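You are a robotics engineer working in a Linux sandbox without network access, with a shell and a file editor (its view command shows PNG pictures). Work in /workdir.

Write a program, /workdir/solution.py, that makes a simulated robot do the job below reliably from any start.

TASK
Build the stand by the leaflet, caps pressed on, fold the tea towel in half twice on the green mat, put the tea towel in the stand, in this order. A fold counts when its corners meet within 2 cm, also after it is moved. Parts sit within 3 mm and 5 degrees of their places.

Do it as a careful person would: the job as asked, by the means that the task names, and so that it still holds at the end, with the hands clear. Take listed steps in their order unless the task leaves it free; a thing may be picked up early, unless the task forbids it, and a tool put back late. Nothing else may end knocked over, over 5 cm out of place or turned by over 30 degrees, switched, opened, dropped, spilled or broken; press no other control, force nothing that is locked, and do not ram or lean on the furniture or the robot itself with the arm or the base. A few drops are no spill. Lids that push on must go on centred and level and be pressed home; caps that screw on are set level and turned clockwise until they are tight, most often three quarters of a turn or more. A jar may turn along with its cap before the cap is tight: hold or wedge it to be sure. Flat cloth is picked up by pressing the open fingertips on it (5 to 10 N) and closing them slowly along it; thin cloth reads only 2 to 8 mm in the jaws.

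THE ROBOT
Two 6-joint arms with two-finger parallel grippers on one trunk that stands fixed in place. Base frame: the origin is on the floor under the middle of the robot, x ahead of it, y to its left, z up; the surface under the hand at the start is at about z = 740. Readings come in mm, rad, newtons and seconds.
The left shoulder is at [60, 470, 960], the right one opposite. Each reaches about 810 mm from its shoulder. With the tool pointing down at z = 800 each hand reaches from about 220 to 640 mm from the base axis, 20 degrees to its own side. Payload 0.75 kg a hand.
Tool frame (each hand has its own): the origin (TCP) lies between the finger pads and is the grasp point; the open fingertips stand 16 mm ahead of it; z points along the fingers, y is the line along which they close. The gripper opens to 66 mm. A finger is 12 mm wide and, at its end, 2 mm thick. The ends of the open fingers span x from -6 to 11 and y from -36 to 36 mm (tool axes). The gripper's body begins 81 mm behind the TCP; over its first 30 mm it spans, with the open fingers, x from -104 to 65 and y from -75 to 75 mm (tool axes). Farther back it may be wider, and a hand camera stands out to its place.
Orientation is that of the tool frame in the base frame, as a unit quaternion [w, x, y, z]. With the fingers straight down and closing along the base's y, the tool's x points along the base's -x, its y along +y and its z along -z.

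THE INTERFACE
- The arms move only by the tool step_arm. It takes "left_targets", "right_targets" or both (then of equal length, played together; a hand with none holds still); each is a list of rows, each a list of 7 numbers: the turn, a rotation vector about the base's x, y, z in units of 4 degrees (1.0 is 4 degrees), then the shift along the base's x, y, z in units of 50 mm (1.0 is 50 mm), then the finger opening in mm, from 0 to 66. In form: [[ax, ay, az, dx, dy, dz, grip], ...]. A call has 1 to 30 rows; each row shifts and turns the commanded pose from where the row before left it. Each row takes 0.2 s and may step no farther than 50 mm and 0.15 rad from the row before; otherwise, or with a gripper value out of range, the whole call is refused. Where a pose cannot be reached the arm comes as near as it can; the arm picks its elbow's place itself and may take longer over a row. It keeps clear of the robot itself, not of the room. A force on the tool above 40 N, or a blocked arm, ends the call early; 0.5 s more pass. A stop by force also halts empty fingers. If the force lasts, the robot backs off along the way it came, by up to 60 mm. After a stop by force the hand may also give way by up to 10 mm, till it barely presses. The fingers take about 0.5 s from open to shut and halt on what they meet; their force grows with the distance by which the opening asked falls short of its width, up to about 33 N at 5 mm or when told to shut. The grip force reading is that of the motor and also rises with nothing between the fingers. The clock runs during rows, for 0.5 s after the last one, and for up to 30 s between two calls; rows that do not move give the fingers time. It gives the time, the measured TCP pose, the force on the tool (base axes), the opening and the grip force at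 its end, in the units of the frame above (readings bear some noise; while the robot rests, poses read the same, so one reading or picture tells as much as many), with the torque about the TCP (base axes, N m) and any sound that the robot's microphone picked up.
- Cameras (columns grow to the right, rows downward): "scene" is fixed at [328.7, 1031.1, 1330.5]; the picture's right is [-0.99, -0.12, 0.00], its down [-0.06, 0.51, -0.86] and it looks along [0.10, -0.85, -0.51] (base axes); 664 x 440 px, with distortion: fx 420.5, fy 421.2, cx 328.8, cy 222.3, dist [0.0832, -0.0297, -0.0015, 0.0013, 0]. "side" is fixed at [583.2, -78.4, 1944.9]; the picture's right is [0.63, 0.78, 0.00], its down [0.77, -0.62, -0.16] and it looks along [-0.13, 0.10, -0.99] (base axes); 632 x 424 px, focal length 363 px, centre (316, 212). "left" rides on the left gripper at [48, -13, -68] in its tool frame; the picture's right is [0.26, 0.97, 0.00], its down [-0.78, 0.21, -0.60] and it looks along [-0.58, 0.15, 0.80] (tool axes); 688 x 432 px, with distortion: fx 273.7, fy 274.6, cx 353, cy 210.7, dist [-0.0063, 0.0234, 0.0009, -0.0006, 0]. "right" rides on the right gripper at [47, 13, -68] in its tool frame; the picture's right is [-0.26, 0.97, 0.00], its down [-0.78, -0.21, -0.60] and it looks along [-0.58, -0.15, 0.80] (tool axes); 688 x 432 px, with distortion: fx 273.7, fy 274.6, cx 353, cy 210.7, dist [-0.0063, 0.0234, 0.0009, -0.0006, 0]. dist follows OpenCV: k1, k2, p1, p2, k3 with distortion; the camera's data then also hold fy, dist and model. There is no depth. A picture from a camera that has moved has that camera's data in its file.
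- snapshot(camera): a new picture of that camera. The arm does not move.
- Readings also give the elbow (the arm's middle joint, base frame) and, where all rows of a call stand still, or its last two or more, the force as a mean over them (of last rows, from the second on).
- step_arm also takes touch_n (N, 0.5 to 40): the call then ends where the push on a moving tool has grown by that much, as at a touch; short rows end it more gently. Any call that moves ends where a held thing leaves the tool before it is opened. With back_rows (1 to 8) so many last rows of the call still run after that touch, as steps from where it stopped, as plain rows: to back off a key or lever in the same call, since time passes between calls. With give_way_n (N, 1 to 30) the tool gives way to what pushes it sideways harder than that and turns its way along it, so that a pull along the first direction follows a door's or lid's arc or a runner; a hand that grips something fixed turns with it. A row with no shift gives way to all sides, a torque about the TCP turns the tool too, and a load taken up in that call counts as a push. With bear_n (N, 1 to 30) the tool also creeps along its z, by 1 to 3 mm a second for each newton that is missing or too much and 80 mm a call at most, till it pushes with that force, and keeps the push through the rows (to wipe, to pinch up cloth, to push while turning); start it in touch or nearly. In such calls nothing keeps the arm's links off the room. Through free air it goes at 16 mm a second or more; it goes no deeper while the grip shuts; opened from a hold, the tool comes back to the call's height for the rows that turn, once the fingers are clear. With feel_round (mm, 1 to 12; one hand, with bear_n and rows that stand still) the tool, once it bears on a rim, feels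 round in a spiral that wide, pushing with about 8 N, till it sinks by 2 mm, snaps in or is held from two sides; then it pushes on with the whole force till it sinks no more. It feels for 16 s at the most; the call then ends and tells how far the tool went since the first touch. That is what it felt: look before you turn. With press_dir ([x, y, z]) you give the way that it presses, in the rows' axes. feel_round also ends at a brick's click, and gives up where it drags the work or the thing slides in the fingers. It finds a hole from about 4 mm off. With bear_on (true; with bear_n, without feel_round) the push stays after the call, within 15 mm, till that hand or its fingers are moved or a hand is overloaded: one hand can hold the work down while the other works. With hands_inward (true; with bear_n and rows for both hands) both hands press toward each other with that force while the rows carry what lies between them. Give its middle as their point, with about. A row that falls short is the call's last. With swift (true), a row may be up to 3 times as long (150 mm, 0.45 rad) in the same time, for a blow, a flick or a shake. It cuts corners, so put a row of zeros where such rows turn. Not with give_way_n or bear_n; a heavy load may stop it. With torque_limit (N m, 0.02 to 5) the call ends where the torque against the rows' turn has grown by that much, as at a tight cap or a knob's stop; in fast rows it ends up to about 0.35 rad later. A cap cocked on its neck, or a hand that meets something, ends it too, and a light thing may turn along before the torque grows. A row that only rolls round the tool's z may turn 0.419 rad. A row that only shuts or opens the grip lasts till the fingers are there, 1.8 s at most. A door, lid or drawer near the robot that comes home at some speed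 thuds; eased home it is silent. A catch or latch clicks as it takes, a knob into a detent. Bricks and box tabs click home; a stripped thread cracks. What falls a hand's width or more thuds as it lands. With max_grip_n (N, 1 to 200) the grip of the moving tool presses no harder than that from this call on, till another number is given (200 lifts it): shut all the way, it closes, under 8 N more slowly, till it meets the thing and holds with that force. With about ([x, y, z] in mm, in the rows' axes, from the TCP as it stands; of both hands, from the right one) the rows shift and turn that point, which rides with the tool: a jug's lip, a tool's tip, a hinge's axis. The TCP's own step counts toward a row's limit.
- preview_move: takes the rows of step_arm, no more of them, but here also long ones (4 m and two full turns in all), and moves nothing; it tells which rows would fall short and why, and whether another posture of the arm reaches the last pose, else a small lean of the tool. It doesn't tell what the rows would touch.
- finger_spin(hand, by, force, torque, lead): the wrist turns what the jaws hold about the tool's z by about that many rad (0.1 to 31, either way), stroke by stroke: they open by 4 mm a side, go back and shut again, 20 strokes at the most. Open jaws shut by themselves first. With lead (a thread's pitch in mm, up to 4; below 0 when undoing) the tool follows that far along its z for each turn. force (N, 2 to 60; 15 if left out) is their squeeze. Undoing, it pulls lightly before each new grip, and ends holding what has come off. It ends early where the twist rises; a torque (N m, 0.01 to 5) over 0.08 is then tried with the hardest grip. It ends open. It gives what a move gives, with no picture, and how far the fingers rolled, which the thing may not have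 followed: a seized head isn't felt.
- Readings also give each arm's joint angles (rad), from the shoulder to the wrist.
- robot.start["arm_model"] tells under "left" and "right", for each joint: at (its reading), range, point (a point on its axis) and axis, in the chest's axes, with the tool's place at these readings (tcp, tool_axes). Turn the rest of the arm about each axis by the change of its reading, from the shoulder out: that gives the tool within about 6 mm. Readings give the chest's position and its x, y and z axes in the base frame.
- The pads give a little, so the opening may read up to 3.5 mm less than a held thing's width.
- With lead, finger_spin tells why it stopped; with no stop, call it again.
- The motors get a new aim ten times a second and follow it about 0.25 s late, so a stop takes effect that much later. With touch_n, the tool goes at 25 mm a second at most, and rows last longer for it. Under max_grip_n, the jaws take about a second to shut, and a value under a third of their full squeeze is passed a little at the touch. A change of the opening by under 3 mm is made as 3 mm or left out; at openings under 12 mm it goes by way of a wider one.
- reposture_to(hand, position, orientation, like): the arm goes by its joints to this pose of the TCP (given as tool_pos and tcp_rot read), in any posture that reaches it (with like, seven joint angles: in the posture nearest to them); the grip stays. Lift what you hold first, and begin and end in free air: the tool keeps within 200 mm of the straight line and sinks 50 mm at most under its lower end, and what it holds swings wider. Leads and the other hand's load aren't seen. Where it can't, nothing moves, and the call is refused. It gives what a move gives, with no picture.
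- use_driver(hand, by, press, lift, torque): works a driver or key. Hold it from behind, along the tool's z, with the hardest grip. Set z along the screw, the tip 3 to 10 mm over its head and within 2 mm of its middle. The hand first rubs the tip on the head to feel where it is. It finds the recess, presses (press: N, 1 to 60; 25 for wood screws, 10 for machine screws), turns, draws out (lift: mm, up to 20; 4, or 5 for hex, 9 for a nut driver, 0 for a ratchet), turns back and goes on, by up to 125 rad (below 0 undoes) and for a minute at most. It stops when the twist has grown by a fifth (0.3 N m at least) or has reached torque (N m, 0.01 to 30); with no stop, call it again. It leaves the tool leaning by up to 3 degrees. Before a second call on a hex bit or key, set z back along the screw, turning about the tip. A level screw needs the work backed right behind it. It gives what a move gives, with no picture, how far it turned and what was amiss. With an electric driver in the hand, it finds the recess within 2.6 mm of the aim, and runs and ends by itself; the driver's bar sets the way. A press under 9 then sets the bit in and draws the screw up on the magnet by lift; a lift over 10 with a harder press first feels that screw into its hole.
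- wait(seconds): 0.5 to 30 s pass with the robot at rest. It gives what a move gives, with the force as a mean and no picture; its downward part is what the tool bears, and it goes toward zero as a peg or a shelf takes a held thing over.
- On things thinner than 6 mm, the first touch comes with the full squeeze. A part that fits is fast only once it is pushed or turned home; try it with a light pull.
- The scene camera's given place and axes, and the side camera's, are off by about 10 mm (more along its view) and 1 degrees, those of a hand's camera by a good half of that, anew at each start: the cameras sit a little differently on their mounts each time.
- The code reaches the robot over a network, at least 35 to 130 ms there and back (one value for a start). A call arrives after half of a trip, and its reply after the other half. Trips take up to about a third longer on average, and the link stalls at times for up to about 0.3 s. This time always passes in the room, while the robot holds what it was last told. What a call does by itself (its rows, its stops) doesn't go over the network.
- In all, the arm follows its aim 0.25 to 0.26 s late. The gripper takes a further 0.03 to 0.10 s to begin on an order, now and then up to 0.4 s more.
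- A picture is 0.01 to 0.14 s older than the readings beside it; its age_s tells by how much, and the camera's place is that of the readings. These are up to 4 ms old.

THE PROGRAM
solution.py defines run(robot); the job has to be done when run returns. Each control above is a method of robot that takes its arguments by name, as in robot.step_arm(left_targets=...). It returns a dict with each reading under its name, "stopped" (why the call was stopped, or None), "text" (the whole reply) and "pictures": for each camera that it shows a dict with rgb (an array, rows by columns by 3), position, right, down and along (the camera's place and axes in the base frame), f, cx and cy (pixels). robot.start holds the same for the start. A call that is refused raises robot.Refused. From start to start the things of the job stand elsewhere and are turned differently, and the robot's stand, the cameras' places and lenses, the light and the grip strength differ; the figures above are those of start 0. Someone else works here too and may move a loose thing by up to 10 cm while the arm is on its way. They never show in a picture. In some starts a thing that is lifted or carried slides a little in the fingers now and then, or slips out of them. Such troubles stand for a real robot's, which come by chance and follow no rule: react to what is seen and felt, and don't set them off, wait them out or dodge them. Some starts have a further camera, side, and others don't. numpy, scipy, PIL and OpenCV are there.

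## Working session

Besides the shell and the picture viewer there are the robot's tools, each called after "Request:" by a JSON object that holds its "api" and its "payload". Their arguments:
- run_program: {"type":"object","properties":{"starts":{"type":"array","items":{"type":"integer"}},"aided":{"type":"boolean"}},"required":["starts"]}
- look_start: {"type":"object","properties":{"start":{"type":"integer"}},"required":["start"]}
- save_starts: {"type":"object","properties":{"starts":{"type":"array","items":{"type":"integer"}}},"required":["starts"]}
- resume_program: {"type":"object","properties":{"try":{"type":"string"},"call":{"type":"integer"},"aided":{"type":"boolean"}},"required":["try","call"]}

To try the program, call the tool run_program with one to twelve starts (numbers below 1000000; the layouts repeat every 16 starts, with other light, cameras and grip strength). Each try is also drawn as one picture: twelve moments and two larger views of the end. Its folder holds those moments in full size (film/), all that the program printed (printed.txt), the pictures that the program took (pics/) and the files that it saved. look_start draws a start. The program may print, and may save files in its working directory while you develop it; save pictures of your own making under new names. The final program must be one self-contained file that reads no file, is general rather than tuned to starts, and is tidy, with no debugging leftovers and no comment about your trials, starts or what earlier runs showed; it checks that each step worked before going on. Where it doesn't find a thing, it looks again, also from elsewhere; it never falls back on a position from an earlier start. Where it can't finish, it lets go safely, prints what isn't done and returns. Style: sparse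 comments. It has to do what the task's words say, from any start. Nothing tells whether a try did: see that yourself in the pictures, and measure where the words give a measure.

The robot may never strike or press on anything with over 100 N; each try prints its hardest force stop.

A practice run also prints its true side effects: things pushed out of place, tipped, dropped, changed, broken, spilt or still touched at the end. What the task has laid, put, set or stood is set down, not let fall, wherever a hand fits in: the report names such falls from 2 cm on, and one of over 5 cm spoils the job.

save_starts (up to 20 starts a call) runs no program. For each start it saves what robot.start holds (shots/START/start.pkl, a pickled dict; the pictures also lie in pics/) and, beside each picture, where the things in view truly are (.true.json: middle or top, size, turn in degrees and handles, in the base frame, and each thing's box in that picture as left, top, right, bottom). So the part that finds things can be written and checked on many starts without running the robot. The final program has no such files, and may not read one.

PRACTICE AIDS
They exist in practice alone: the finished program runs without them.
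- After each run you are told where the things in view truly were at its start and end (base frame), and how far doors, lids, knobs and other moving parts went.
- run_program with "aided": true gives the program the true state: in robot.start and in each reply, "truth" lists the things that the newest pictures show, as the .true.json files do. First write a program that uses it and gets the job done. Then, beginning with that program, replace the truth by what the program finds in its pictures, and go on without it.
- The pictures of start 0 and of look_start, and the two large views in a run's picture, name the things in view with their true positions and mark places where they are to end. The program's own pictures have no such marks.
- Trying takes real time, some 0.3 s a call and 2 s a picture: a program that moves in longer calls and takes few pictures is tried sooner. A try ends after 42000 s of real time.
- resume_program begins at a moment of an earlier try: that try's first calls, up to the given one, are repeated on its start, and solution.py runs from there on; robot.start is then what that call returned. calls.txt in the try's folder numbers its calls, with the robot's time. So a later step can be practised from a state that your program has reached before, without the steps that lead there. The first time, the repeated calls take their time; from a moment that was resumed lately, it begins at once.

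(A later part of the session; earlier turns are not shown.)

View /workdir/view/a.png

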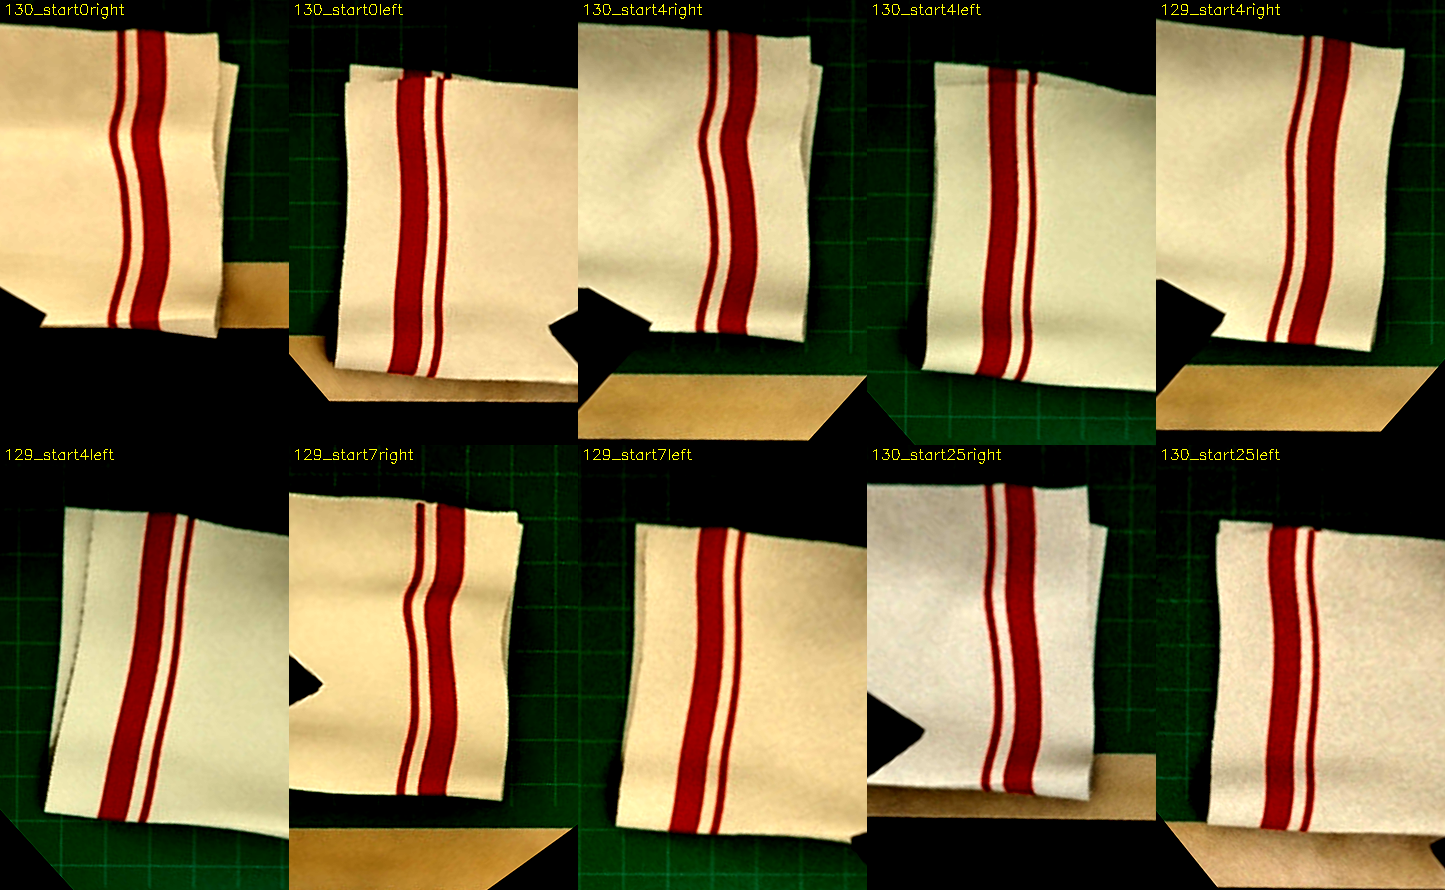

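```bash
cd /workdir/dev && cat > t79.py <<'E'
# fold 1 release: motion of lower corners, top corners relative to the aimed lower corners
import re,sys,glob,numpy as np
for r in sys.argv[1:]:
  for d in sorted(glob.glob(f'/workdir/runs/{r}*'),key=lambda d:int(d.split('start')[1].split('_')[0])):
    L=open(d+'/log.txt').read().split('\n')
    g=lambda tag:np.array(eval([l for l in L if re.match(rf'PEEK \d+ {tag} ',l)][-1].split()[3]))
    try: a,b=g('edge'),g('laid1')
    except: continue
    rel=[l for l in L if l.startswith('released')][-1]
    p=[l.split()[2] for l in L if l.startswith('PINCH')][-2:]
    print(d.split('/')[-1],'pitch',*p,'lower moved',(b-a)[0,:2],(b-a)[1,:2],'top',(b[3]-a[0])[:2],(b[2]-a[1])[:2],re.sub(r'\.\d+','',rel[9:]))
E
python3 t79.py 129 130
```

```text
129_start0 pitch 10.0 20.0 lower moved [22 10] [-10  12] top [20 11] [ 5 20] [425   32] -5 [ -2 -12    3] [-1 10  3]
129_start4 pitch 0.0 7.5 lower moved [24 16] [-11  16] top [20  8] [-4 14] [429  59] -6 [ -2 -14   3] [-1 10  3]
129_start7 pitch 17.5 0.0 lower moved [21  7] [-9  8] top [18  4] [-4 11] [417  -64] -4 [ -4.   -11.     2] [-0 12  3]
129_start13 pitch 0.0 7.5 lower moved [22 14] [-9 15] top [16 11] [ 0 17] [431  38] -5 [ -2 -14   3] [-0  9  3]
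129_start16 pitch 10.0 17.5 lower moved [21 13] [-9 15] top [20 10] [-1 18] [425  31] -4 [ -1 -14   3] [-2  8  3]
129_start20 pitch 0.0 7.5 lower moved [25 13] [-11  14] top [20  8] [-4 15] [430  59] -7 [ -2 -15   3] [-1 10  4]
129_start25 pitch 15.0 12.5 lower moved [24 12] [-9 13] top [21 10] [ 1 15] [426  10] -5 [ -1 -14    4 ] [-1 14  5]
129_start29 pitch 0.0 5.0 lower moved [24 12] [-13  17] top [16 10] [-2 20] [429  35] -6 [ -4  -17   4] [-1 10  3]
130_start0 pitch 10.0 17.5 lower moved [16 17] [-9 17] top [ 8 21] [ 6 26] [424  38] -2 [ -0 -13   3 ] [-3  10  3 ]
130_start3 pitch 0.0 10.0 lower moved [17 17] [-8 17] top [ 8 18] [ 3 22] [425  65] -3 [ -3 -15   3] [-2 13  5]
130_start4 pitch 0.0 7.5 lower moved [15 18] [-8 18] top [ 4 19] [ 5 24] [426  61] -3 [ -2 -11   3] [-2 11  4]
130_start6 pitch 0.0 12.5 lower moved [ 7 13] [-12  16] top [-31  30] [-1 31] [405  75] -0 [ -1 -13   2] [-4 10  3]
130_start7 pitch 20.0 0.0 lower moved [13 16] [-6 16] top [ 9 16] [ 4 22] [422 -60] -4 [ -3 -13   3] [-0 13.    4]
130_start13 pitch 0.0 2.5 lower moved [15 17] [-8 18] top [ 5 19] [ 7 26] [427  44 ] -2 [ -2.   -14   4] [-1 10  3]
130_start16 pitch 7.5 20.0 lower moved [15 21] [-11  20] top [ 9 28] [ 5 33] [415  49] 1 [ -0 -11    2] [-3  9  4]
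130_start20 pitch 0.0 10.0 lower moved [14 23] [-12  21] top [ 6 24] [ 2 25] [414  72] -1 [ -1  -13    4] [-2 11  4]
130_start24 pitch 0.0 2.5 lower moved [18 22] [-7 23] top [ 5 25] [10 34] [432  27] -3 [ -3 -11   3] [-1 12   4]
130_start25 pitch 15.0 12.5 lower moved [13 21] [-2 19] top [ 7 23] [16 29] [427  13] -2 [ -0 -12   3] [-1 13  4]
130_start29 pitch 0.0 2.5 lower moved [13 23] [-9 21] top [ 4 24] [10 31] [421  53] -0 [ -1 -16   4] [-3 12  4 ]
130_start31 pitch 7.5 22.5 lower moved [13 19] [-5 19] top [ 3 22] [16 31] [421  53] -0 [ -2 -10   3] [-2 11  4]
```

```bash
cd /workdir
cd dev; ./lg.sh "STROKE" 130 | awk '/==/{printf "\n%s",$2} /STROKE/{if(!(n++%3))printf " %s",$0}'; S=0.7 COLS=3 python3 t77.py 130_start31:low,left,combed 130_start13:low,left,done 130_start20:low,left,done
```

```text
130_start0 STROKE [-0.56 -0.48 -0.41] [-2.2  -3.5  -3.87]
130_start13 STROKE [-0.42 -0.8   1.09] [ 1.67 -3.62 -3.03]
130_start16 STROKE [-0.67 -0.2  -1.04] [-0.13 -2.81 -1.43]
130_start20 STROKE [-0.62  0.47  0.08] [-0.16 -3.35 -3.08]
130_start24 STROKE [-1.35  1.62 -0.84] [ 1.05 -0.75 -0.91]
130_start25 STROKE [-0.42  1.46 -0.58] [-1.31 -3.5  -2.36]
130_start29 STROKE [-0.48  0.44 -1.82] [-1.18 -2.58 -3.14]
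130_start3 STROKE [ 0.03  1.65 -0.34] [ 0.69 -1.55 -0.6 ]
130_start31 STROKE [ 1.31 -0.4   0.77] [-1.23 -4.19 -4.21]
130_start4 STROKE [ 0.17 -0.31 -0.5 ] [ 1.15 -3.79 -2.55]
130_start6 STROKE [-0.16  1.94 -0.39] [ 0.7  -2.17 -2.72]
130_start7 STROKE [ 0.1   1.33 -1.39] [-0.67 -3.41 -1.91]
```

View /workdir/view/a.png

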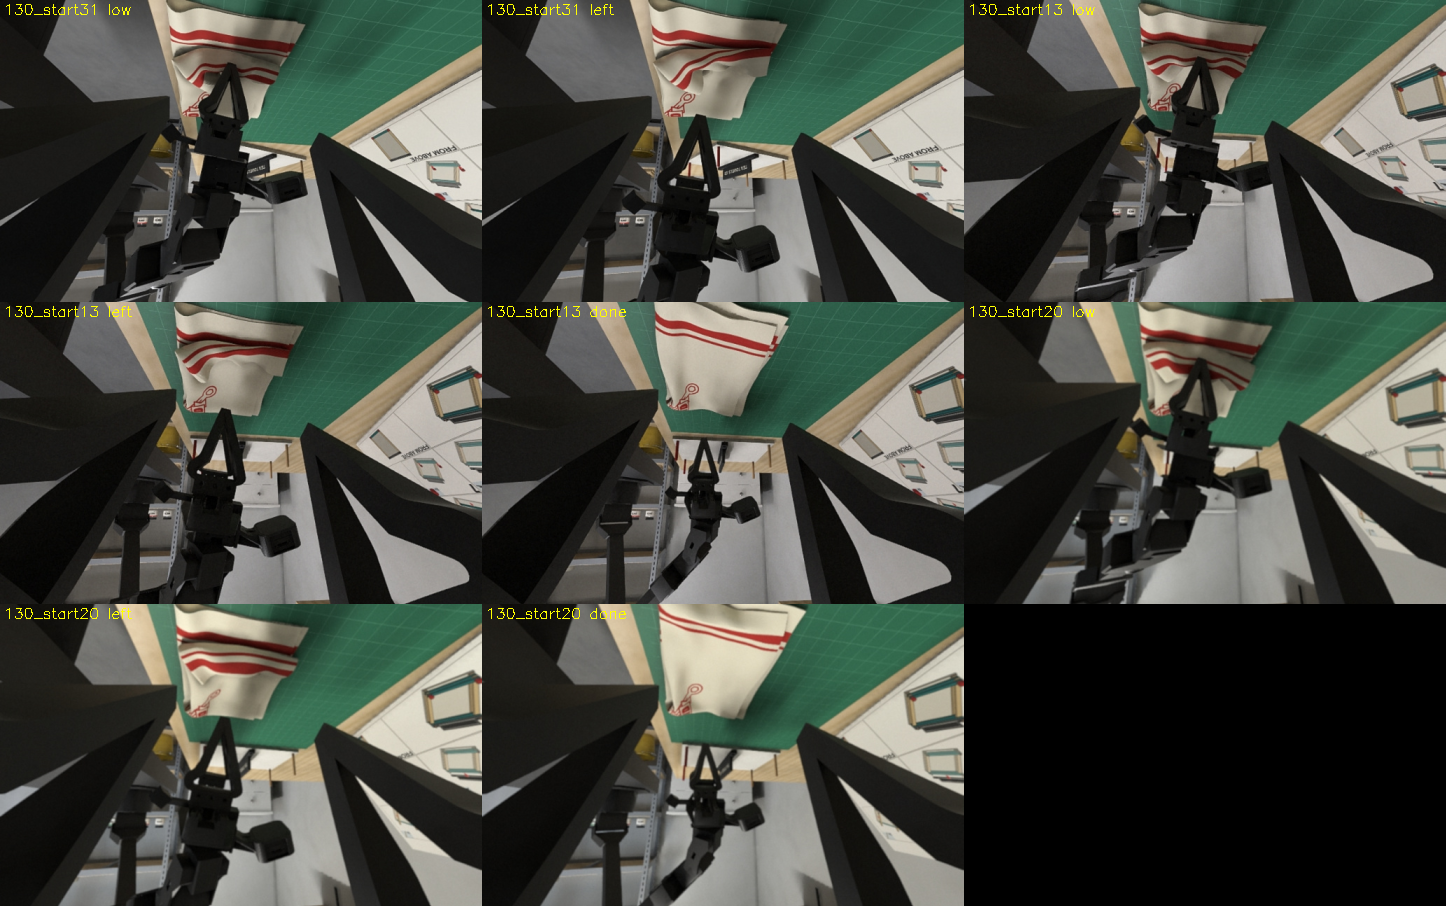

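```bash
cd /workdir && python3 - <<'E'
exec(open('dev/ed.py').read())
f='src/h_towel.py'
sub(f,
 ("release=(-1, 23, 0), pat=0,", "release=(1, 3, 0),"),
 ("hem2=45", "hem2=51"), ("aim2=4", "aim2=7"), ("stop=3,", "stop=4,"),
 ("""        corner = self.even_out(self.folded @ frame([*FOLDED, 0]), 4)
        watch(self, self.left, apply(corner, [-10, -10, 5]), -np.pi / 2 + 0.2, 150, 55); peek(self, 'jogged'); self.watcher = None  #dev
        if P['pat']:
            self.pat(self.left, apply(corner, [-P['pat'], -P['pat'], 6]))
            watch(self, self.left, apply(corner, [-10, -10, 5]), -np.pi / 2 + 0.2, 150, 55); peek(self, 'patted'); self.watcher = None  #dev
""", """        self.even_out(self.folded @ frame([*FOLDED, 0]), 4)
        watch(self, self.left, apply(self.folded, [40, 85, 5]), -np.pi / 2 + 0.2, 180, 50); peek(self, 'jogged'); self.watcher = None  #dev
"""),
 ("""            if short < 6 + spare or attempt == 3:
                return corner @ frame([0, end - short, 0])
""", """            if short < 4 + spare or attempt == 3:
                break
"""),
 ("3 * (layers - 2)", "2 * (layers - 2)"),
 ("np.clip(460, *self.mat[0, 3] + [-25, 25])", "np.clip(460, *self.mat[0, 3] + [-5, 25])"),
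 ("""        for look in range(4):
            self.move_together(both(*stops), speed=80)
            expected = apply(edge, [[0, TOWEL[1], 0], [0, -TOWEL[1], 0]])
            corners, shares = self.far_corners(edge, (16, 30), 16 if look and shares.min() > 0.45 else 40, 'edge')
            corners = np.where(shares[:, None] > 0.45, corners, expected + 6 * edge[:3, 0])
            edge = frame(corners.mean(0), rz(bearing(corners[0] - corners[1]) - np.pi / 2))
            if look and shares.min() > 0.45:
                break
            stops = (-10, 28, 28, 0),
""", """        corners, seen = apply(edge, [[0, TOWEL[1], 0], [0, -TOWEL[1], 0]]), [False, False]
        for look in range(4):
            self.move_together(both(*stops), speed=80)
            for k, arm in enumerate(self.arms):
                corner, share = self.cloth([self.shoot(arm, 'edge')]).corner(frame(corners[k], edge[:3, :3]), arm.side, (16, 30), 14 if seen[k] else 40, 6)
                seen[k] |= share > 0.45
                corners[k] = corner[:3, 3] if share > 0.45 else corners[k] + (0 if seen[k] else 6) * edge[:3, 0]
            c = peek(self, 'edge'); say('FAR edge', corners[:, :2].ravel(), seen, *([] if c is None else ['lower', (corners - c[[0, 1]])[:, :2].ravel()]))  #dev
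            edge = frame(corners.mean(0), rz(bearing(corners[0] - corners[1]) - np.pi / 2))
            if look and all(seen):
                break
            stops = (-10, 28, 28, 0),
"""),
 ("pin = over(self.right, apply(far, [-171, 0, 5.7]), heading - np.pi / 2, 0, rad(25))", "pin = over(self.right, apply(far, [-162, 0, 5.7]), heading - np.pi / 2, 0, rad(30))"),
 ("""        self.move(arm, raised(arm.goal, 10), speed=60)
        if arm.opening < 1:
            raise Trouble(f'the {arm.name} hand missed the towel')
""", """        self.move(arm, raised(arm.goal, 10), speed=60)
        if 2.2 < arm.opening < 8:
            return True
        self.move_together({arm: [raised(pose, 8) for pose in poses[::-1]]}, speed=0, grips={arm: opening})
        return False
"""),
 ('''"""Gathers both layers at an edge, whose x points into the cloth.''', '''"""Gathers both layers at an edge, whose x points into the cloth; returns whether the jaws hold them.'''),
 ("""        self.scoop(arm, near @ frame([0, -P['across2'], 0]))
""", """        if not any(self.scoop(arm, near @ frame([deeper, -P['across2'], 0])) for deeper in (0, 5, 10)):
            raise Trouble('the right hand missed the towel')
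"""),
)
between(f, "    def far_corners(", "    def fold_lengthwise(", "")
between(f, "    def pat(", "    def find_folded(", "")
E
sed -n '/CHECKPOINT part 9/,$p' runs/127_start167/log.txt | grep -vE "home|settle" | cut -c1-190 | head -70
```

```text
CHECKPOINT part 9 of the stand 683 t 1236.9
   shot 686 left cap t 1241.5 [513.58 167.5  844.34]
   shot 689 left cap t 1245.3 [483.76 221.78 864.2 ]
   cap [503.72 181.36 758.5 ] 0.91 [0.88 0.85 0.85 0.82 0.86 0.86 0.85]
CAP [503.72 181.36 758.5 ] [0. 0. 1.] 0.91
TAKE cap 22.5 [-1.88 -1.69 11.07] [-0.  0.]
   shot 704 right cap t 1272.5 [278.81 -24.21 834.98]
   shot 707 right cap t 1276.8 [276.3  -78.85 863.06]
   cap [272.32 -32.32 749.2 ] 0.92 [0.9  0.82 0.84 0.86 0.86 0.86 0.86]
CAP [272.32 -32.32 749.2 ] [0. 0. 1.] 0.92
TAKE cap 21.2 [-2.77  0.09  9.62] [-0.  0.]
   shot 716 right stub t 1292.7 [ 372.27 -611.19  857.89]
STUB [0.2 0.1 0. ] 0.94 in hand [-0.37  0.7  -0.04] 0.99
   touch [-1.97  1.19  0.82] [ 0.5 -0.9  1.3]
   STOP stopped in row 3 (right hand): it sank and bears again, or is held from two sides; the commanded pose is now the measured one []
CAPSUNK 9.4 [-4.11  0.68 -8.62] 20.0 stopped in row 3 (right hand): it sank and bears again, or is held from two sides; the commanded pose is now the measured one
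   shot 728 right cap t 1315.2 [ 365.76 -607.87  890.89]
   shot 730 right cap t 1317.0 [ 371.52 -612.57  843.46]
   shot 733 right cap t 1320.9 [ 315.93 -610.65  864.59]
   cap [ 352.19 -600.79  803.65] 0.72 [0.75 0.71 0.74 0.74 0.74 0.74 0.71]
CAP [ 351.34 -600.79  806.5 ] [ 0. -0. -1.] 0.75
   shot 736 right cap t 1325.3 [ 375.02 -612.3   842.79]
   shot 739 right cap t 1329.1 [ 316.31 -609.26  863.71]
   cap [ 350.84 -601.    806.5 ] 0.74 [0.75 0.72 0.73 0.73 0.73 0.73 0.72]
CAP [ 350.84 -601.    806.5 ] [0. 0. 1.] 0.74
TROUBLE 739 a cap did not stay on its dowel | add_cap
PEEK 740 trouble [[299,128,741],[308,-271,741],[580,-277,741],[573,118,741]] gaps [274,-10,0] [272,-6,0]
   shot 746 right cap t 1337.2 [ 365.65 -606.69  891.2 ]
   shot 748 right cap t 1339.0 [ 371.11 -612.39  842.99]
   shot 751 right cap t 1342.8 [ 317.4  -610.07  862.8 ]
   cap [ 351.34 -600.57  806.2 ] 0.74 [0.74 0.72 0.74 0.74 0.74 0.74 0.72]
CAP [ 351.34 -600.57  806.2 ] [0. 0. 1.] 0.74
   shot 754 right cap t 1347.3 [ 374.3  -611.02  843.19]
   shot 757 right cap t 1351.1 [ 316.5  -609.96  863.79]
   cap [ 353.6  -601.49  799.75] 0.67 [0.73 0.71 0.73 0.73 0.72 0.71 0.71]
CAP [ 351.55 -600.14  807.25] [-0.17  0.98  0.07] 0.73
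   shot 759 left survey t 1353.7 [ 309.69  419.   1044.4 ]
   shot 761 left survey t 1355.9 [ 421.33  328.67 1044.68]
   shot 763 left survey t 1358.1 [ 530.8   430.05 1043.52]
   shot 765 left survey t 1360.0 [ 584.02  356.74 1038.25]
   shot 767 left survey t 1361.8 [ 638.68  402.96 1018.16]
   shot 769 left survey t 1364.6 [ 534.15  167.48 1033.88]
   shot 771 left survey t 1366.6 [ 436.28  137.86 1044.58]
   shot 773 left survey t 1368.8 [ 296.05  129.98 1046.03]
   shot 777 right survey t 1377.6 [ 534.47 -170.3  1032.69]
   shot 780 right survey t 1380.6 [ 444.69 -129.86 1042.52]
   shot 782 right survey t 1382.7 [ 292.68 -131.58 1045.43]
   shot 784 right survey t 1385.9 [ 339.54 -432.26 1045.24]
   shot 786 right survey t 1388.3 [ 508.75 -380.92 1043.44]
SLATS [679.61 157.03 757.  ]
   shot 789 left cap t 1401.9 [651.77 171.55 838.46]
   shot 793 left cap t 1406.8 [652.13 197.72 864.6 ]
   cap [682.64 156.96 749.2 ] 0.93 [0.91 0.89 0.82 0.88 0.88 0.82 0.89]
CAP [682.64 156.96 749.2 ] [0. 0. 1.] 0.93
TAKE cap 21.9 [-1.16 -1.53 14.04] [-34.  -0.]
   shot 808 right cap t 1434.9 [280.17 -28.11 835.2 ]
   shot 811 right cap t 1439.1 [275.06 -82.73 863.09]
   cap [270.18 -34.68 749.2 ] 0.94 [0.91 0.83 0.88 0.88 0.86 0.87 0.87]
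CAP [270.18 -34.68 749.2 ] [0. 0. 1.] 0.94
TAKE cap 22.5 [-2.42 -1.43 12.01] [-0.  0.]
   shot 818 right stub t 1452.8 [ 372.87 -611.2   858.06]
   shot 820 right stand t 1455.4 [ 301.55 -444.96  943.99]
   shot 823 right stand t 1460.2 [ 563.41 -507.77  943.  ]
STAND [ 440.51 -460.73  750.92] 21.27 0.6774535 moved [ 0.4   0.19 -0.24] [-0.01 -0.    0.04]
   shot 825 right stub t 1465.3 [ 375.46 -611.42  857.8 ]
STUB [-0.1  0.1  0. ] 0.15 in hand [0.38 0.77 0.01] 0.97
TROUBLE 825 a cap or its dowel is not where it was | add_cap set_cap over_dowel
PEEK 826 trouble [[299,128,741],[308,-271,741],[580,-277,741],[573,118,741]] gaps [274,-10,0] [272,-6,0]
   shot 838 right cap t 1485.5 [ 364.35 -606.99  892.  ]
   shot 841 right cap t 1488.2 [ 371.32 -613.77  843.89]
```

```bash
cd /workdir/dev && sed -n '/^CAP_HEIGHT/,/^TOWEL/p' ../src/e_find.py | head -130; python3 - <<'E'
from lib import *
S={s.n:s for s in shots('127_start167',None,False) if s.n in (716,730,733,739)}
grid([cv2.resize(s.rgb[:260,200:500],None,fx=1.2,fy=1.2,interpolation=cv2.INTER_CUBIC) for s in S.values()],cols=4)
print([t for t in S[733].truth if t['name']=='dowel cap'])
E
```

```text
CAP_HEIGHT, SIGN_TOP, SLATS_TOP = 19.0, 53.0, 44.0
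MAT, TOWEL, STRIP, FOLDED = np.array([[170.0, 240.0], [140.0, 200.0], [70.0, 200.0], [70.0, 100.0]])
BAND = 35.5
HALF_TURN = frame(axes=rz(np.pi))


class Bar:
    """A kind of slat. Its frame lies in the middle of its underside, with x along it."""

    def __init__(self, name, colour, length, sign=()):
        self.name, self.colour, self.length = name, colour, length
        self.span = length - 2 * HOLE_INSET
        self.block = np.array([[-length / 2, -SLAT_WIDTH / 2, 0], [length / 2, SLAT_WIDTH / 2, SLAT_HEIGHT]])
        self.holes = np.array([[side * self.span / 2, 0, SLAT_HEIGHT] for side in (-1, 1)])
        self.shape = Shape([self.block, *sign], rings=[(*hole, HOLE) for hole in self.holes])


LONG, SHORT = Bar('long slat', WOOD, 280.0), Bar('short slat', TEAL, 220.0)
BOARD = Bar('price board', DARK, 220.0, [[[-80, -3.8, SLAT_HEIGHT], [80, 3.8, SIGN_TOP]]])


def discs(*profile):
    return np.concatenate([ring(0, 0, z, radius, np.arange(28) * np.pi / 14)[0] for z, radius in profile])


# The cap's frame lies in its middle, with z toward its head; the stub's lies in the top of a red dowel.
CAP = [discs((-9.5, 11), (4, 11)), discs((4, 11), (6.5, 12), (8.5, 11.3), (9.5, 9.3))]
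STUB = [discs((SLATS_TOP - RED_TOP, DOWEL), (-1, DOWEL), (0, DOWEL - 0.8))]


def stand_shape(screens=()):
    """The stand's frame lies in the middle of the base's top, with x toward the wooden dowels."""
    rods = [(x, y, 0, WOOD_TOP if x > 0 else RED_TOP, DOWEL) for x in (-DOWEL_X, DOWEL_X) for y in (-DOWEL_Y, DOWEL_Y)]
    return Shape([[[-143, -113, -12], [143, 113, 0]]], rods, screens=screens)


def share_of(colour, points, shots):
    """Which share of the points has that colour, going by the pictures that see them."""
    seen = np.array([shot.colour_at(points) for shot in shots])
    return (seen == colour).sum(0).sum(-1) / np.maximum((seen > 0).sum(0).sum(-1), 1)


def best_rectangle(chart, merits, half_x, half_y, band, step):
    """The level pose (height zero) of the rectangle with the most merit just inside it and the least just outside.

    Also gives the share of its outline that the merits bear out.
    """
    reach = int((np.hypot(half_x, half_y) + band) / chart.cell)
    x, y = np.meshgrid(*[np.arange(-reach, reach + 1) * chart.cell] * 2)
    peaks = []
    for turn in rad(np.arange(-90, 90, step)):
        c, s = np.cos(turn), np.sin(turn)
        out = np.maximum(np.abs(c * x + s * y) - half_x, np.abs(c * y - s * x) - half_y)
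        mask = (-np.clip(2 * out / chart.cell, -1, 1) * (np.abs(out) < band)).astype(np.float32)
        merit = cv2.filter2D(merits.astype(np.float32), -1, mask, borderType=cv2.BORDER_CONSTANT) / np.abs(mask).sum()
        peaks.append((merit.max(), turn, chart.place(np.unravel_index(merit.argmax(), merit.shape)[::-1])))
    share, turn, spot = max(peaks, key=lambda peak: peak[0])
    return frame(at_height(spot, 0), rz(turn)), share


def find_holes(shot, chart, z):
    """Dark spots in wood or teal: (colour, place)."""
    holes, turns = [], np.arange(8) * np.pi / 4
    green = lookup(shot.smooth[..., 1] * shot.clear, chart.pixels(shot, z))
    around = np.sort([np.roll(green, (6.8 / chart.cell * toward(turn)[:2]).round().astype(int), (1, 0))
                      for turn in turns], axis=0)
    depth = cv2.GaussianBlur(green, (0, 0), 2.2 / chart.cell) / (around[1:4].mean(0) + 1)
    lowest = (depth == cv2.erode(depth, np.ones((11, 11)))) & (depth < 0.9) & (around[0] > 0)
    for spot in chart.place(np.argwhere(lowest)[:, ::-1]):
        rim = shot.colour_at(ring(*spot, z, 7.0, turns)[0])
        if shot.colour_at([[*spot, z]])[0] not in (UNSEEN, RED):
            holes += [(colour, at_height(spot, z)) for colour in (WOOD, TEAL) if (rim == colour).sum() >= 5]
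    return holes


def slat_guesses(shot, bar, holes):
    """Poses in which the bar might lie, going by two of the holes, or by one and the edges that run from it."""
    eye, line = shot.camera[:3, 3], np.linspace(12, bar.span - 40, 30)[:, None]
    for first, second in itertools.combinations(holes, 2):
        scale = bar.span / norm(second - first)
        middle = eye + scale * ((first + second) / 2 - eye) - SLAT_HEIGHT * UP
        if -8 < middle[2] - TABLE < 35 and share_of(bar.colour, first + line * unit(second - first), [shot]) > 0.6:
            yield frame(middle, rz(bearing(second - first)))
    axes = np.array([rz(turn) for turn in rad(np.arange(0, 360, 0.5))])
    for spot in holes:
        lanes = [spot + line * axes[:, None, :, 0] + side * axes[:, None, :, 1] for side in (-13, -5, 5, 13)]
        shades = [lookup(shot.smooth * shot.clear[..., None], shot.project(lane)) for lane in lanes]
        seen = np.min(shades, axis=(0, 3)) > 0
        steps = [np.minimum(norm(a - b, axis=2) / (norm(a + b, axis=2) + 1), 0.08) for a, b in (shades[:2], shades[2:])]
        filled = np.minimum(share_of(bar.colour, lanes[1], [shot]), share_of(bar.colour, lanes[2], [shot]))
        best = (filled + (seen * sum(steps)).sum(1) / (seen.sum(1) + 3)).argmax()
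        for level in (TABLE, TRAY) if filled[best] > 0.7 else ():
            hole = eye + (spot - eye) * (level + SLAT_HEIGHT - eye[2]) / (spot[2] - eye[2])
            yield frame(hole + bar.span / 2 * axes[best, :, 0] - SLAT_HEIGHT * UP, axes[best])


def find_slats(shots, low, high):
    """The slats that lie flat in a region: (bar, pose, merit), best first. One end may be covered."""
    chart, found = Chart(low, high, 1.0), []
    every = {shot: find_holes(shot, chart, TRAY + 7) for shot in shots}
    marks = {shot: shot.project([spot for _, spot in holes]) for shot, holes in every.items() if holes}
    for shot, holes in every.items():
        for bar in (LONG, SHORT):
            spine, spread = np.linspace(*bar.holes, 30), np.array([2, 2, 2, 0.1, 0.5, 1])
            for guess in slat_guesses(shot, bar, [spot for colour, spot in holes if colour == bar.colour]):
                pose, support = fit(bar.shape, guess, [shot], spread)
                if support > 0.5 and len(shots) > 1:
                    pose, support = fit(bar.shape, pose, shots, spread)
                colours = np.array([other.colour_at(apply(pose, spine)) for other in shots])
                if support > 0.5 and (colours == bar.colour).any(0).sum() > 10:
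                    matched = sum(any(norm(pixels - other.project(hole), axis=1).min() < 4 for other, pixels in marks.items())
                                  for hole in apply(pose, bar.holes))
                    found.append((bar, pose, support * np.sqrt(np.mean(colours.any(0))) * (0.6 + 0.2 * matched)))
    slats = []
    for bar, pose, merit in sorted(found, key=lambda slat: -slat[2]):
        if not any(lies_along(bar, pose, other, 14 if merit > 0.7 else 24) for _, other, _ in slats):
            slats.append((bar, pose, merit))
    return slats


def lies_along(bar, pose, other, within):
    ends = apply(inverse(other) @ pose, bar.holes)
    return abs(ends[:, 1].mean()) < within and abs(ends[:, 0].mean()) < bar.span / 2 and np.ptp(ends[:, 1]) < 50


def find_board(shot, near):
    """The price board standing within reach of a pose, and its merit. Its lettering faces its own y."""
    grey = shot.smooth.max(2)
    dark = (grey < 0.42 * np.percentile(grey[shot.clear > 0], 90)) & (shot.colours == DARK)
    merits = (2.0 * cv2.morphologyEx(dark.astype(np.uint8), cv2.MORPH_CLOSE, np.ones((9, 9))) - 1) * shot.clear
[{'name': 'dowel cap', 'centre': [357.0, -600.0, 813.0], 'size': [24.0, 24.0, 19.0], 'yaw': -111.0, 'tilt': 29, 'foot_top_z': [797.0, 828.0]}, {'name': 'dowel cap', 'centre': [688.0, 157.0, 749.0], 'size': [24.0, 24.0, 19.0], 'yaw': 123.0, 'tilt': 0, 'foot_top_z': [740.0, 759.0]}]
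```

View /workdir/view/a.png

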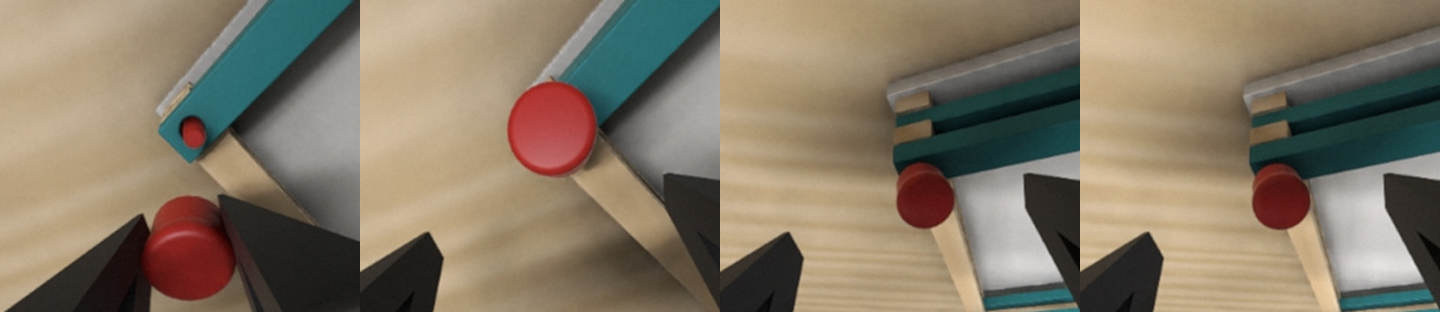

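```bash
cd /workdir/dev && ./lg.sh "touch|CAPSUNK|SOUND|PROUD|CAPPED" 127 | grep -v STOP | cut -c1-90; sed -n '/^def find_board/,/^class ClothView/p' ../src/e_find.py
```

```text
== 127_start161
   touch [ 0.24  0.28 -0.14] [1.2 0.1 2. ]
CAPSUNK 18.0 [  2.14  -0.37 -10.17] 21.8 None
CAPPED [ 3.03 -1.01 -6.24]
   SOUND 658 heard: snap
PROUD 1.39
   touch [-0.13 -0.15  1.76] [0.4 0.6 2. ]
   SOUND 703 heard: snap
CAPSUNK 3.1 [-0.01  0.27 -8.46] 22.6 stopped in row 3 (right hand): it sank and bears agai
CAPPED [ 1.91  1.98 -4.52]
== 127_start162
   touch [-0.02 -0.21  1.32] [1.7 0.2 1. ]
   SOUND 811 heard: snap
CAPSUNK 6.0 [  2.32   0.31 -11.47] 21.1 stopped in row 3 (right hand): it sank and bears a
CAPPED [ 0.67 -0.2   0.17]
   touch [ 0.19 -0.37  0.73] [ 1.1 -0.1  1.6]
   SOUND 863 heard: snap
CAPSUNK 3.8 [  2.22   0.87 -10.89] 21.6 stopped in row 3 (right hand): it sank and bears a
CAPPED [-0.96  1.72  0.65]
== 127_start163
   touch [ 0.25 -0.49  0.46] [-0.3  0.3  1.5]
   SOUND 616 heard: snap
CAPSUNK 3.5 [  0.68   0.33 -10.65] 22.7 stopped in row 3 (right hand): it sank and bears a
CAPPED [ 0.6   0.65 -0.33]
   touch [ 0.25 -0.62  0.69] [0.5 0.5 2.5]
   SOUND 672 heard: snap
CAPSUNK 3.5 [  0.68   1.46 -10.66] 22.7 stopped in row 3 (right hand): it sank and bears a
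CAPPED [ 1.17  0.85 -0.51]
== 127_start164
   touch [-0.29 -0.27  0.84] [1.3 0.3 2.9]
CAPSUNK 18.0 [ -0.91  -5.03 -10.52] 21.2 None
CAPPED [-1.19 -5.06  1.6 ]
   SOUND 651 heard: snap
PROUD 0.32
   touch [0.35 0.18 0.56] [1.  0.1 1.2]
CAPSUNK 17.8 [ 0.25  0.59 -9.57] 21.5 None
CAPPED [-3.51 -3.74  1.76]
   SOUND 714 heard: snap
PROUD 2.63
== 127_start165
== 127_start166
   touch [-0.34 -0.13  0.66] [ 0.8 -0.2  1.9]
CAPSUNK 7.0 [  2.44   0.31 -14.24] 20.1 stopped in row 3 (right hand): it sank and bears a
CAPPED [ 0.7  -1.26  0.15]
   SOUND 978 heard: snap
PROUD -0.29
   touch [-0.52  0.61  0.84] [0.1 0.6 1.5]
   SOUND 1021 heard: snap
CAPSUNK 11.4 [  2.33   2.39 -14.46] 20.2 stopped in row 3 (right hand): it sank and bears 
CAPPED [ 0.41  1.65 -2.96]
== 127_start167
   touch [-1.97  1.19  0.82] [ 0.5 -0.9  1.3]
CAPSUNK 9.4 [-4.11  0.68 -8.62] 20.0 stopped in row 3 (right hand): it sank and bears agai
== 127_start168
   touch [-0.76  0.03  0.8 ] [ 1.7 -0.3  2.6]
CAPSUNK 4.0 [  1.53   0.14 -12.29] 21.1 stopped in row 3 (right hand): it sank and bears a
CAPPED [0.22 0.84 1.74]
   SOUND 946 heard: snap
PROUD 1.23
   touch [-0.7  -0.09  1.4 ] [0.7 0.  2.1]
   SOUND 992 heard: snap
CAPSUNK 3.5 [  0.98   1.09 -10.8 ] 21.0 stopped in row 3 (right hand): it sank and bears a
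CAPPED [-1.14  0.74  1.4 ]
== 127_start169
   touch [ 0.71 -0.42  0.07] [ 1.5 -0.3  0. ]
CAPSUNK 4.7 [  2.32   0.01 -10.63] 21.9 stopped in row 3 (right hand): it sank and bears a
CAPPED [ 1.87  0.29 -4.12]
   SOUND 712 heard: snap
PROUD 0.34
   touch [ 0.82 -0.18  0.87] [0.4 0.7 1.5]
CAPSUNK 17.9 [ 1.17 -0.72 -8.56] 22.2 None
CAPPED [ 0.91  1.63 -1.38]
   SOUND 773 heard: snap
PROUD 1.93
== 127_start170
   touch [-1.06  0.41  1.36] [ 0.2 -1.   2. ]
   SOUND 895 heard: snap
CAPSUNK 3.2 [-0.53  0.37 -7.52] 22.5 stopped in row 3 (right hand): it sank and bears agai
CAPPED [ 1.84  0.12 -1.47]
   touch [ 0.72 -0.    2.02] [0.2 1.3 2. ]
   SOUND 948 heard: snap
CAPSUNK 3.3 [  1.08   0.07 -11.49] 20.9 stopped in row 3 (right hand): it sank and bears a
CAPPED [ 1.95  2.28 -4.19]
== 127_start172
   touch [-0.18 -0.01  0.43] [0.5 0.1 1.7]
   SOUND 1044 heard: snap
CAPSUNK 3.0 [  1.35  -0.47 -11.27] 21.3 stopped in row 3 (right hand): it sank and bears a
CAPPED [ 0.81 -1.27 -2.36]
   touch [-0.61 -0.06  0.27] [1.2 0.3 2. ]
CAPSUNK 14.1 [  3.59  -0.3  -12.96] 19.8 stopped in row 3 (right hand): it sank and bears 
CAPPED [ 0.01 -0.73  1.91]
   SOUND 1115 heard: snap
PROUD 2.64
== 127_start173
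   touch [0.06 0.18 1.11] [0.  0.5 2.2]
CAPSUNK 14.9 [ -8.15   1.46 -11.69] 21.6 None
   SOUND 722 heard: snap
CAPPED [-7.78  5.32 -6.18]
   touch [-0.15 -0.16  1.23] [-0.3 -0.4  2.7]
CAPSUNK 11.5 [ 0.59  3.14 -9.87] 21.6 stopped in row 3 (right hand): it sank and bears aga
CAPPED [0.99 1.19 1.59]
   SOUND 792 heard: snap
PROUD 1.71
def find_board(shot, near):
    """The price board standing within reach of a pose, and its merit. Its lettering faces its own y."""
    grey = shot.smooth.max(2)
    dark = (grey < 0.42 * np.percentile(grey[shot.clear > 0], 90)) & (shot.colours == DARK)
    merits = (2.0 * cv2.morphologyEx(dark.astype(np.uint8), cv2.MORPH_CLOSE, np.ones((9, 9))) - 1) * shot.clear
    chart = Chart(near[:2, 3] - 250, near[:2, 3] + 250, 2.0)
    level = raised(best_rectangle(chart, lookup(merits, chart.pixels(shot, near[2, 3] + 15)), 108, 14, 14, 1.0)[0], near[2, 3])
    options = []
    for across in range(-15, 16, 3):
        pose = search(BOARD.shape, level @ frame([0, across, 0]), [shot], np.array([6, 1.5, 0, 0, 0, 1.5]), 1500)
        options.append(fit(BOARD.shape, pose, [shot], np.array([2, 2, 2, 0.1, 0.3, 1])))
    pose, support = max(options, key=lambda option: (merits * shot.cover(BOARD.shape.corners, option[0])).sum())
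    side = np.sign(apply(inverse(pose), shot.camera[:3, 3])[1])
    face = apply(pose, [[x, 3.8 * side, z] for x in range(-70, 70, 2) for z in range(22, 44, 2)])
    shades = lookup(grey, shot.project(face))
    lettered = np.mean(shades > 1.6 * np.percentile(shades, 25)) > 0.06
    say('   board', pose[:3, 3], support, float(np.mean(shades > 1.6 * np.percentile(shades, 25))))  #dev
    filled = merits[shot.cover(BOARD.shape.corners, pose) > 0].mean()
    return pose if lettered == (side > 0) else pose @ HALF_TURN, support * (filled > 0.6)


def squared(held):
    """The pose in the hand that the pads give a bar: midway between them and parallel to them."""
    along, across = unit(held[:3, 0] * [1, 0, 1]), np.sign(held[1, 1]) * np.array([0, 1, 0])
    return frame(held[:3, 3] * [1, 0, 1], np.c_[along, across, np.cross(along, across)])


def pivoted(held, angle):
    pads = np.array([1.0, 0.0, 11.0])
    return frame(pads, ry(angle)) @ shifted(held, -pads)


def pivot_by_edges(shot, bar, held):
    fits = [fit(Shape([bar.block]), shot.tool @ pivoted(held, rad(angle)), [shot], np.array([0.01, 0.3, 0.01, 0.01, 5, 0.3]))
            for angle in (-6, -3, 0, 3, 6)]
    return turn_of(inverse(shot.tool) @ max(fits, key=lambda option: option[1])[0] @ inverse(held))[1]


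def pivot_by_hole(shot, bar, held, near):
    angles = near + rad(np.arange(-3.5, 3.5, 0.04))
    lanes = [[-np.sign(held[0, 0]) * (bar.span / 2 + x), np.sign(held[1, 1]) * y, SLAT_HEIGHT]
             for x in range(-9, 10) for y in (-7, -4, -3, -2, -1, 0, 1)]
    pixels = shot.project([apply(shot.tool @ pivoted(held, angle), lanes) for angle in angles])
    colours = lookup(shot.smooth * shot.arm.tint, pixels).reshape(len(angles), 19, -1, 3)
    hole = colours[:, 6:13].mean(1)
    rim = np.minimum(np.minimum(colours[:, :4].mean(1), colours[:, 15:].mean(1)), hole[:, :1])
    # A finger, which has no colour, may hide a part of the hole.
    depth = (np.maximum(rim - hole, 0)[..., 1] * (np.ptp(rim, axis=2) > 20)).mean(1) / colours[..., 1].max()
    return angles[depth.argmax()] if depth.max() > 0.04 else np.nan


def pivot_in_hand(before, shot, bar, held):
    """How far a held slat has turned between the pads since the picture before, and whether that is more than they give."""
    if bar is BOARD:
        return 0.0, False
    rough = pivot_by_edges(shot, bar, held) - pivot_by_edges(before, bar, held)
    fine = pivot_by_hole(shot, bar, held, rough) - pivot_by_hole(before, bar, held, 0)
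    say('      pivot', float(deg(rough)), float(deg(fine)))  #dev
    return (rough, abs(rough) > rad(1.8)) if np.isnan(fine) else (fine, not -1.1 < deg(fine) < 0.6)


def find_stand(shots, mat, level, low, high):
    """The rough pose of the stand, built up to level, and whether its red dowels are where that puts them."""
    chart = Chart(low, high, 3.0)
    colours = chart.colours(shots, BASE + level / 2)
    merits = 1.0 * np.isin(colours, (PALE, TEAL)) - np.isin(colours, (WOOD, GREEN, RED))
    merits = np.where(on_mat(chart, mat, 25), -1, merits)
    pose = raised(best_rectangle(chart, merits, 143, 91 if level else 113, 20, 2.0)[0], BASE)
    shape = stand_shape([[[-139, -109, 0], [139, 109, level]]] if level else ())
    pose = search(shape, pose, shots, np.array([10, 14, 0, 0, 0, 3]), 20000)
    pose, _ = fit(shape, pose, shots, np.array([3, 3, 2, 0.2, 0.2, 1]))
    shafts = [[-DOWEL_X, y, z] for y in (-DOWEL_Y, DOWEL_Y) for z in np.arange(level + 3, RED_TOP, 3)]
    pose = max((pose, pose @ HALF_TURN), key=lambda option: share_of(RED, apply(option, shafts), shots))
    return pose, share_of(RED, apply(pose, shafts), shots)


def solid_red(red, scale):
    """The parts of a red mask, at scale pixels to the mm, that are as broad as a cap; printed lines are not."""
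    _, labels, stats, _ = cv2.connectedComponentsWithStats((~red).astype(np.uint8), connectivity=4)
    filled = (red | (stats[labels, cv2.CC_STAT_AREA] < 80 * scale ** 2)).astype(np.uint8)
    size = int(8 * scale) * 2 + 1
    core = cv2.morphologyEx(filled, cv2.MORPH_OPEN, cv2.getStructuringElement(cv2.MORPH_ELLIPSE, (size, size)))
    return filled & cv2.dilate(core, np.ones((int(scale) * 2 + 1,) * 2))


def find_caps(shots, low, high):
    """Rough places of the red blobs of a cap's size."""
    level, chart, caps = TRAY + 8, Chart(low, high, 1.0), []
    for shot in shots:
        colours = lookup(shot.colours, chart.pixels(shot, level), cv2.INTER_NEAREST)
        _, _, stats, middles = cv2.connectedComponentsWithStats(solid_red(colours == RED, 1.0))
        for area, spot in zip(stats[1:, cv2.CC_STAT_AREA], chart.place(middles[1:])):
            if area < 1400:
                caps.append((norm(spot - shot.camera[:2, 3]), at_height(spot, level)))
    kept = []
    for _, spot in sorted(caps, key=lambda cap: cap[0]):
        if all(norm(spot - other) > 22 for other in kept):
            kept.append(spot)
    return kept


def red_near(shot, centre, reach):
    return (shot.colours == RED) & (shot.cover([discs((-reach, reach), (reach, reach))], frame(centre)) > 0)


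def match(solids, pose, shots, blobs, steps):
    """Moves pose along x, y, z and about z until its outlines best cover the blobs; returns it and the overlap."""
    def overlap(pose):
        masks = [shot.cover(solids, pose) & shot.clear for shot in shots]
        both = sum(cv2.countNonZero(mask & blob) for mask, blob in zip(masks, blobs))
        return both / max(sum(map(cv2.countNonZero, masks + blobs)) - both, 1)

    blobs, best = [blob.astype(np.uint8) for blob in blobs], -1.0
    moves = [move for move in np.r_[np.diag(steps), -np.diag(steps)] if move.any()]
    for share in (1, 0.5, 0.25, 0.1, 0.05):
        for _ in range(12):
            options = [frame(pose[:3, 3] + share * move[:3], rz(rad(share * move[3])) @ pose[:3, :3]) for move in moves]
            score, option = max(((overlap(option), option) for option in [pose] + options), key=lambda pair: pair[0])
            if score <= best:
                break
            best, pose = score, option
    return pose, best


def cap_pose(shots, spot):
    """The pose of the cap at spot, upright, on its side or on its head, and how well it fits."""
    blobs = [solid_red(red_near(shot, spot, 26), shot.lens[0, 0] / norm(spot - shot.camera[:3, 3])) for shot in shots]
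    pose, overlap = match(CAP, frame(spot), shots, blobs, [3, 3, 3, 0])
    options = [match(CAP, frame(pose[:3, 3], axes), shots, blobs, [1, 1, 1, turn])
               for axes, turn in [(rx(np.pi), 0)] + [(rz(rad(turn)) @ ry(rad(86)), 15) for turn in range(0, 360, 60)]]
    other = max(options, key=lambda option: option[1])
    say('   cap', pose[:3, 3], overlap, np.array([option[1] for option in options]))  #dev
    return other if other[1] > overlap + 0.015 else (pose, overlap)


def find_mat(shots):
    chart = Chart((200, -520), (780, 460), 4.0)
    colours = chart.colours(shots, TABLE)
    return raised(best_rectangle(chart, 1.0 * (colours == GREEN) - (colours == WOOD), *MAT, 20, 2.0)[0], CLOTH)


def on_mat(chart, mat, inset):
    return (np.abs(apply(inverse(mat), np.stack([chart.x, chart.y, 0 * chart.x], -1))[..., :2]) < MAT - inset).all(-1)


def find_towel_in(stand, shots):
    """The folded towel on the stand's floor, which is greyer than it, and how well it fits."""
    chart, merits = Chart(stand[:2, 3] - 210, stand[:2, 3] + 210, 2.0), 0
    for shot in shots:
        red, _, blue = (cv2.GaussianBlur(channel, (0, 0), 1) for channel in shot.tinted())
        cloth = (shot.colours == RED) | (shot.colours == PALE) & (red > 1.115 * blue)
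        merits += lookup((2.0 * cloth - 1) * shot.clear, chart.pixels(shot, BASE + 6))
    pose, share = best_rectangle(chart, np.clip(merits, -1, 1), *FOLDED, 20, 2.0)
    return raised(pose if pose[:3, 0] @ stand[:3, 1] > 0 else pose @ HALF_TURN, BASE + 1), share


class ClothView:
```

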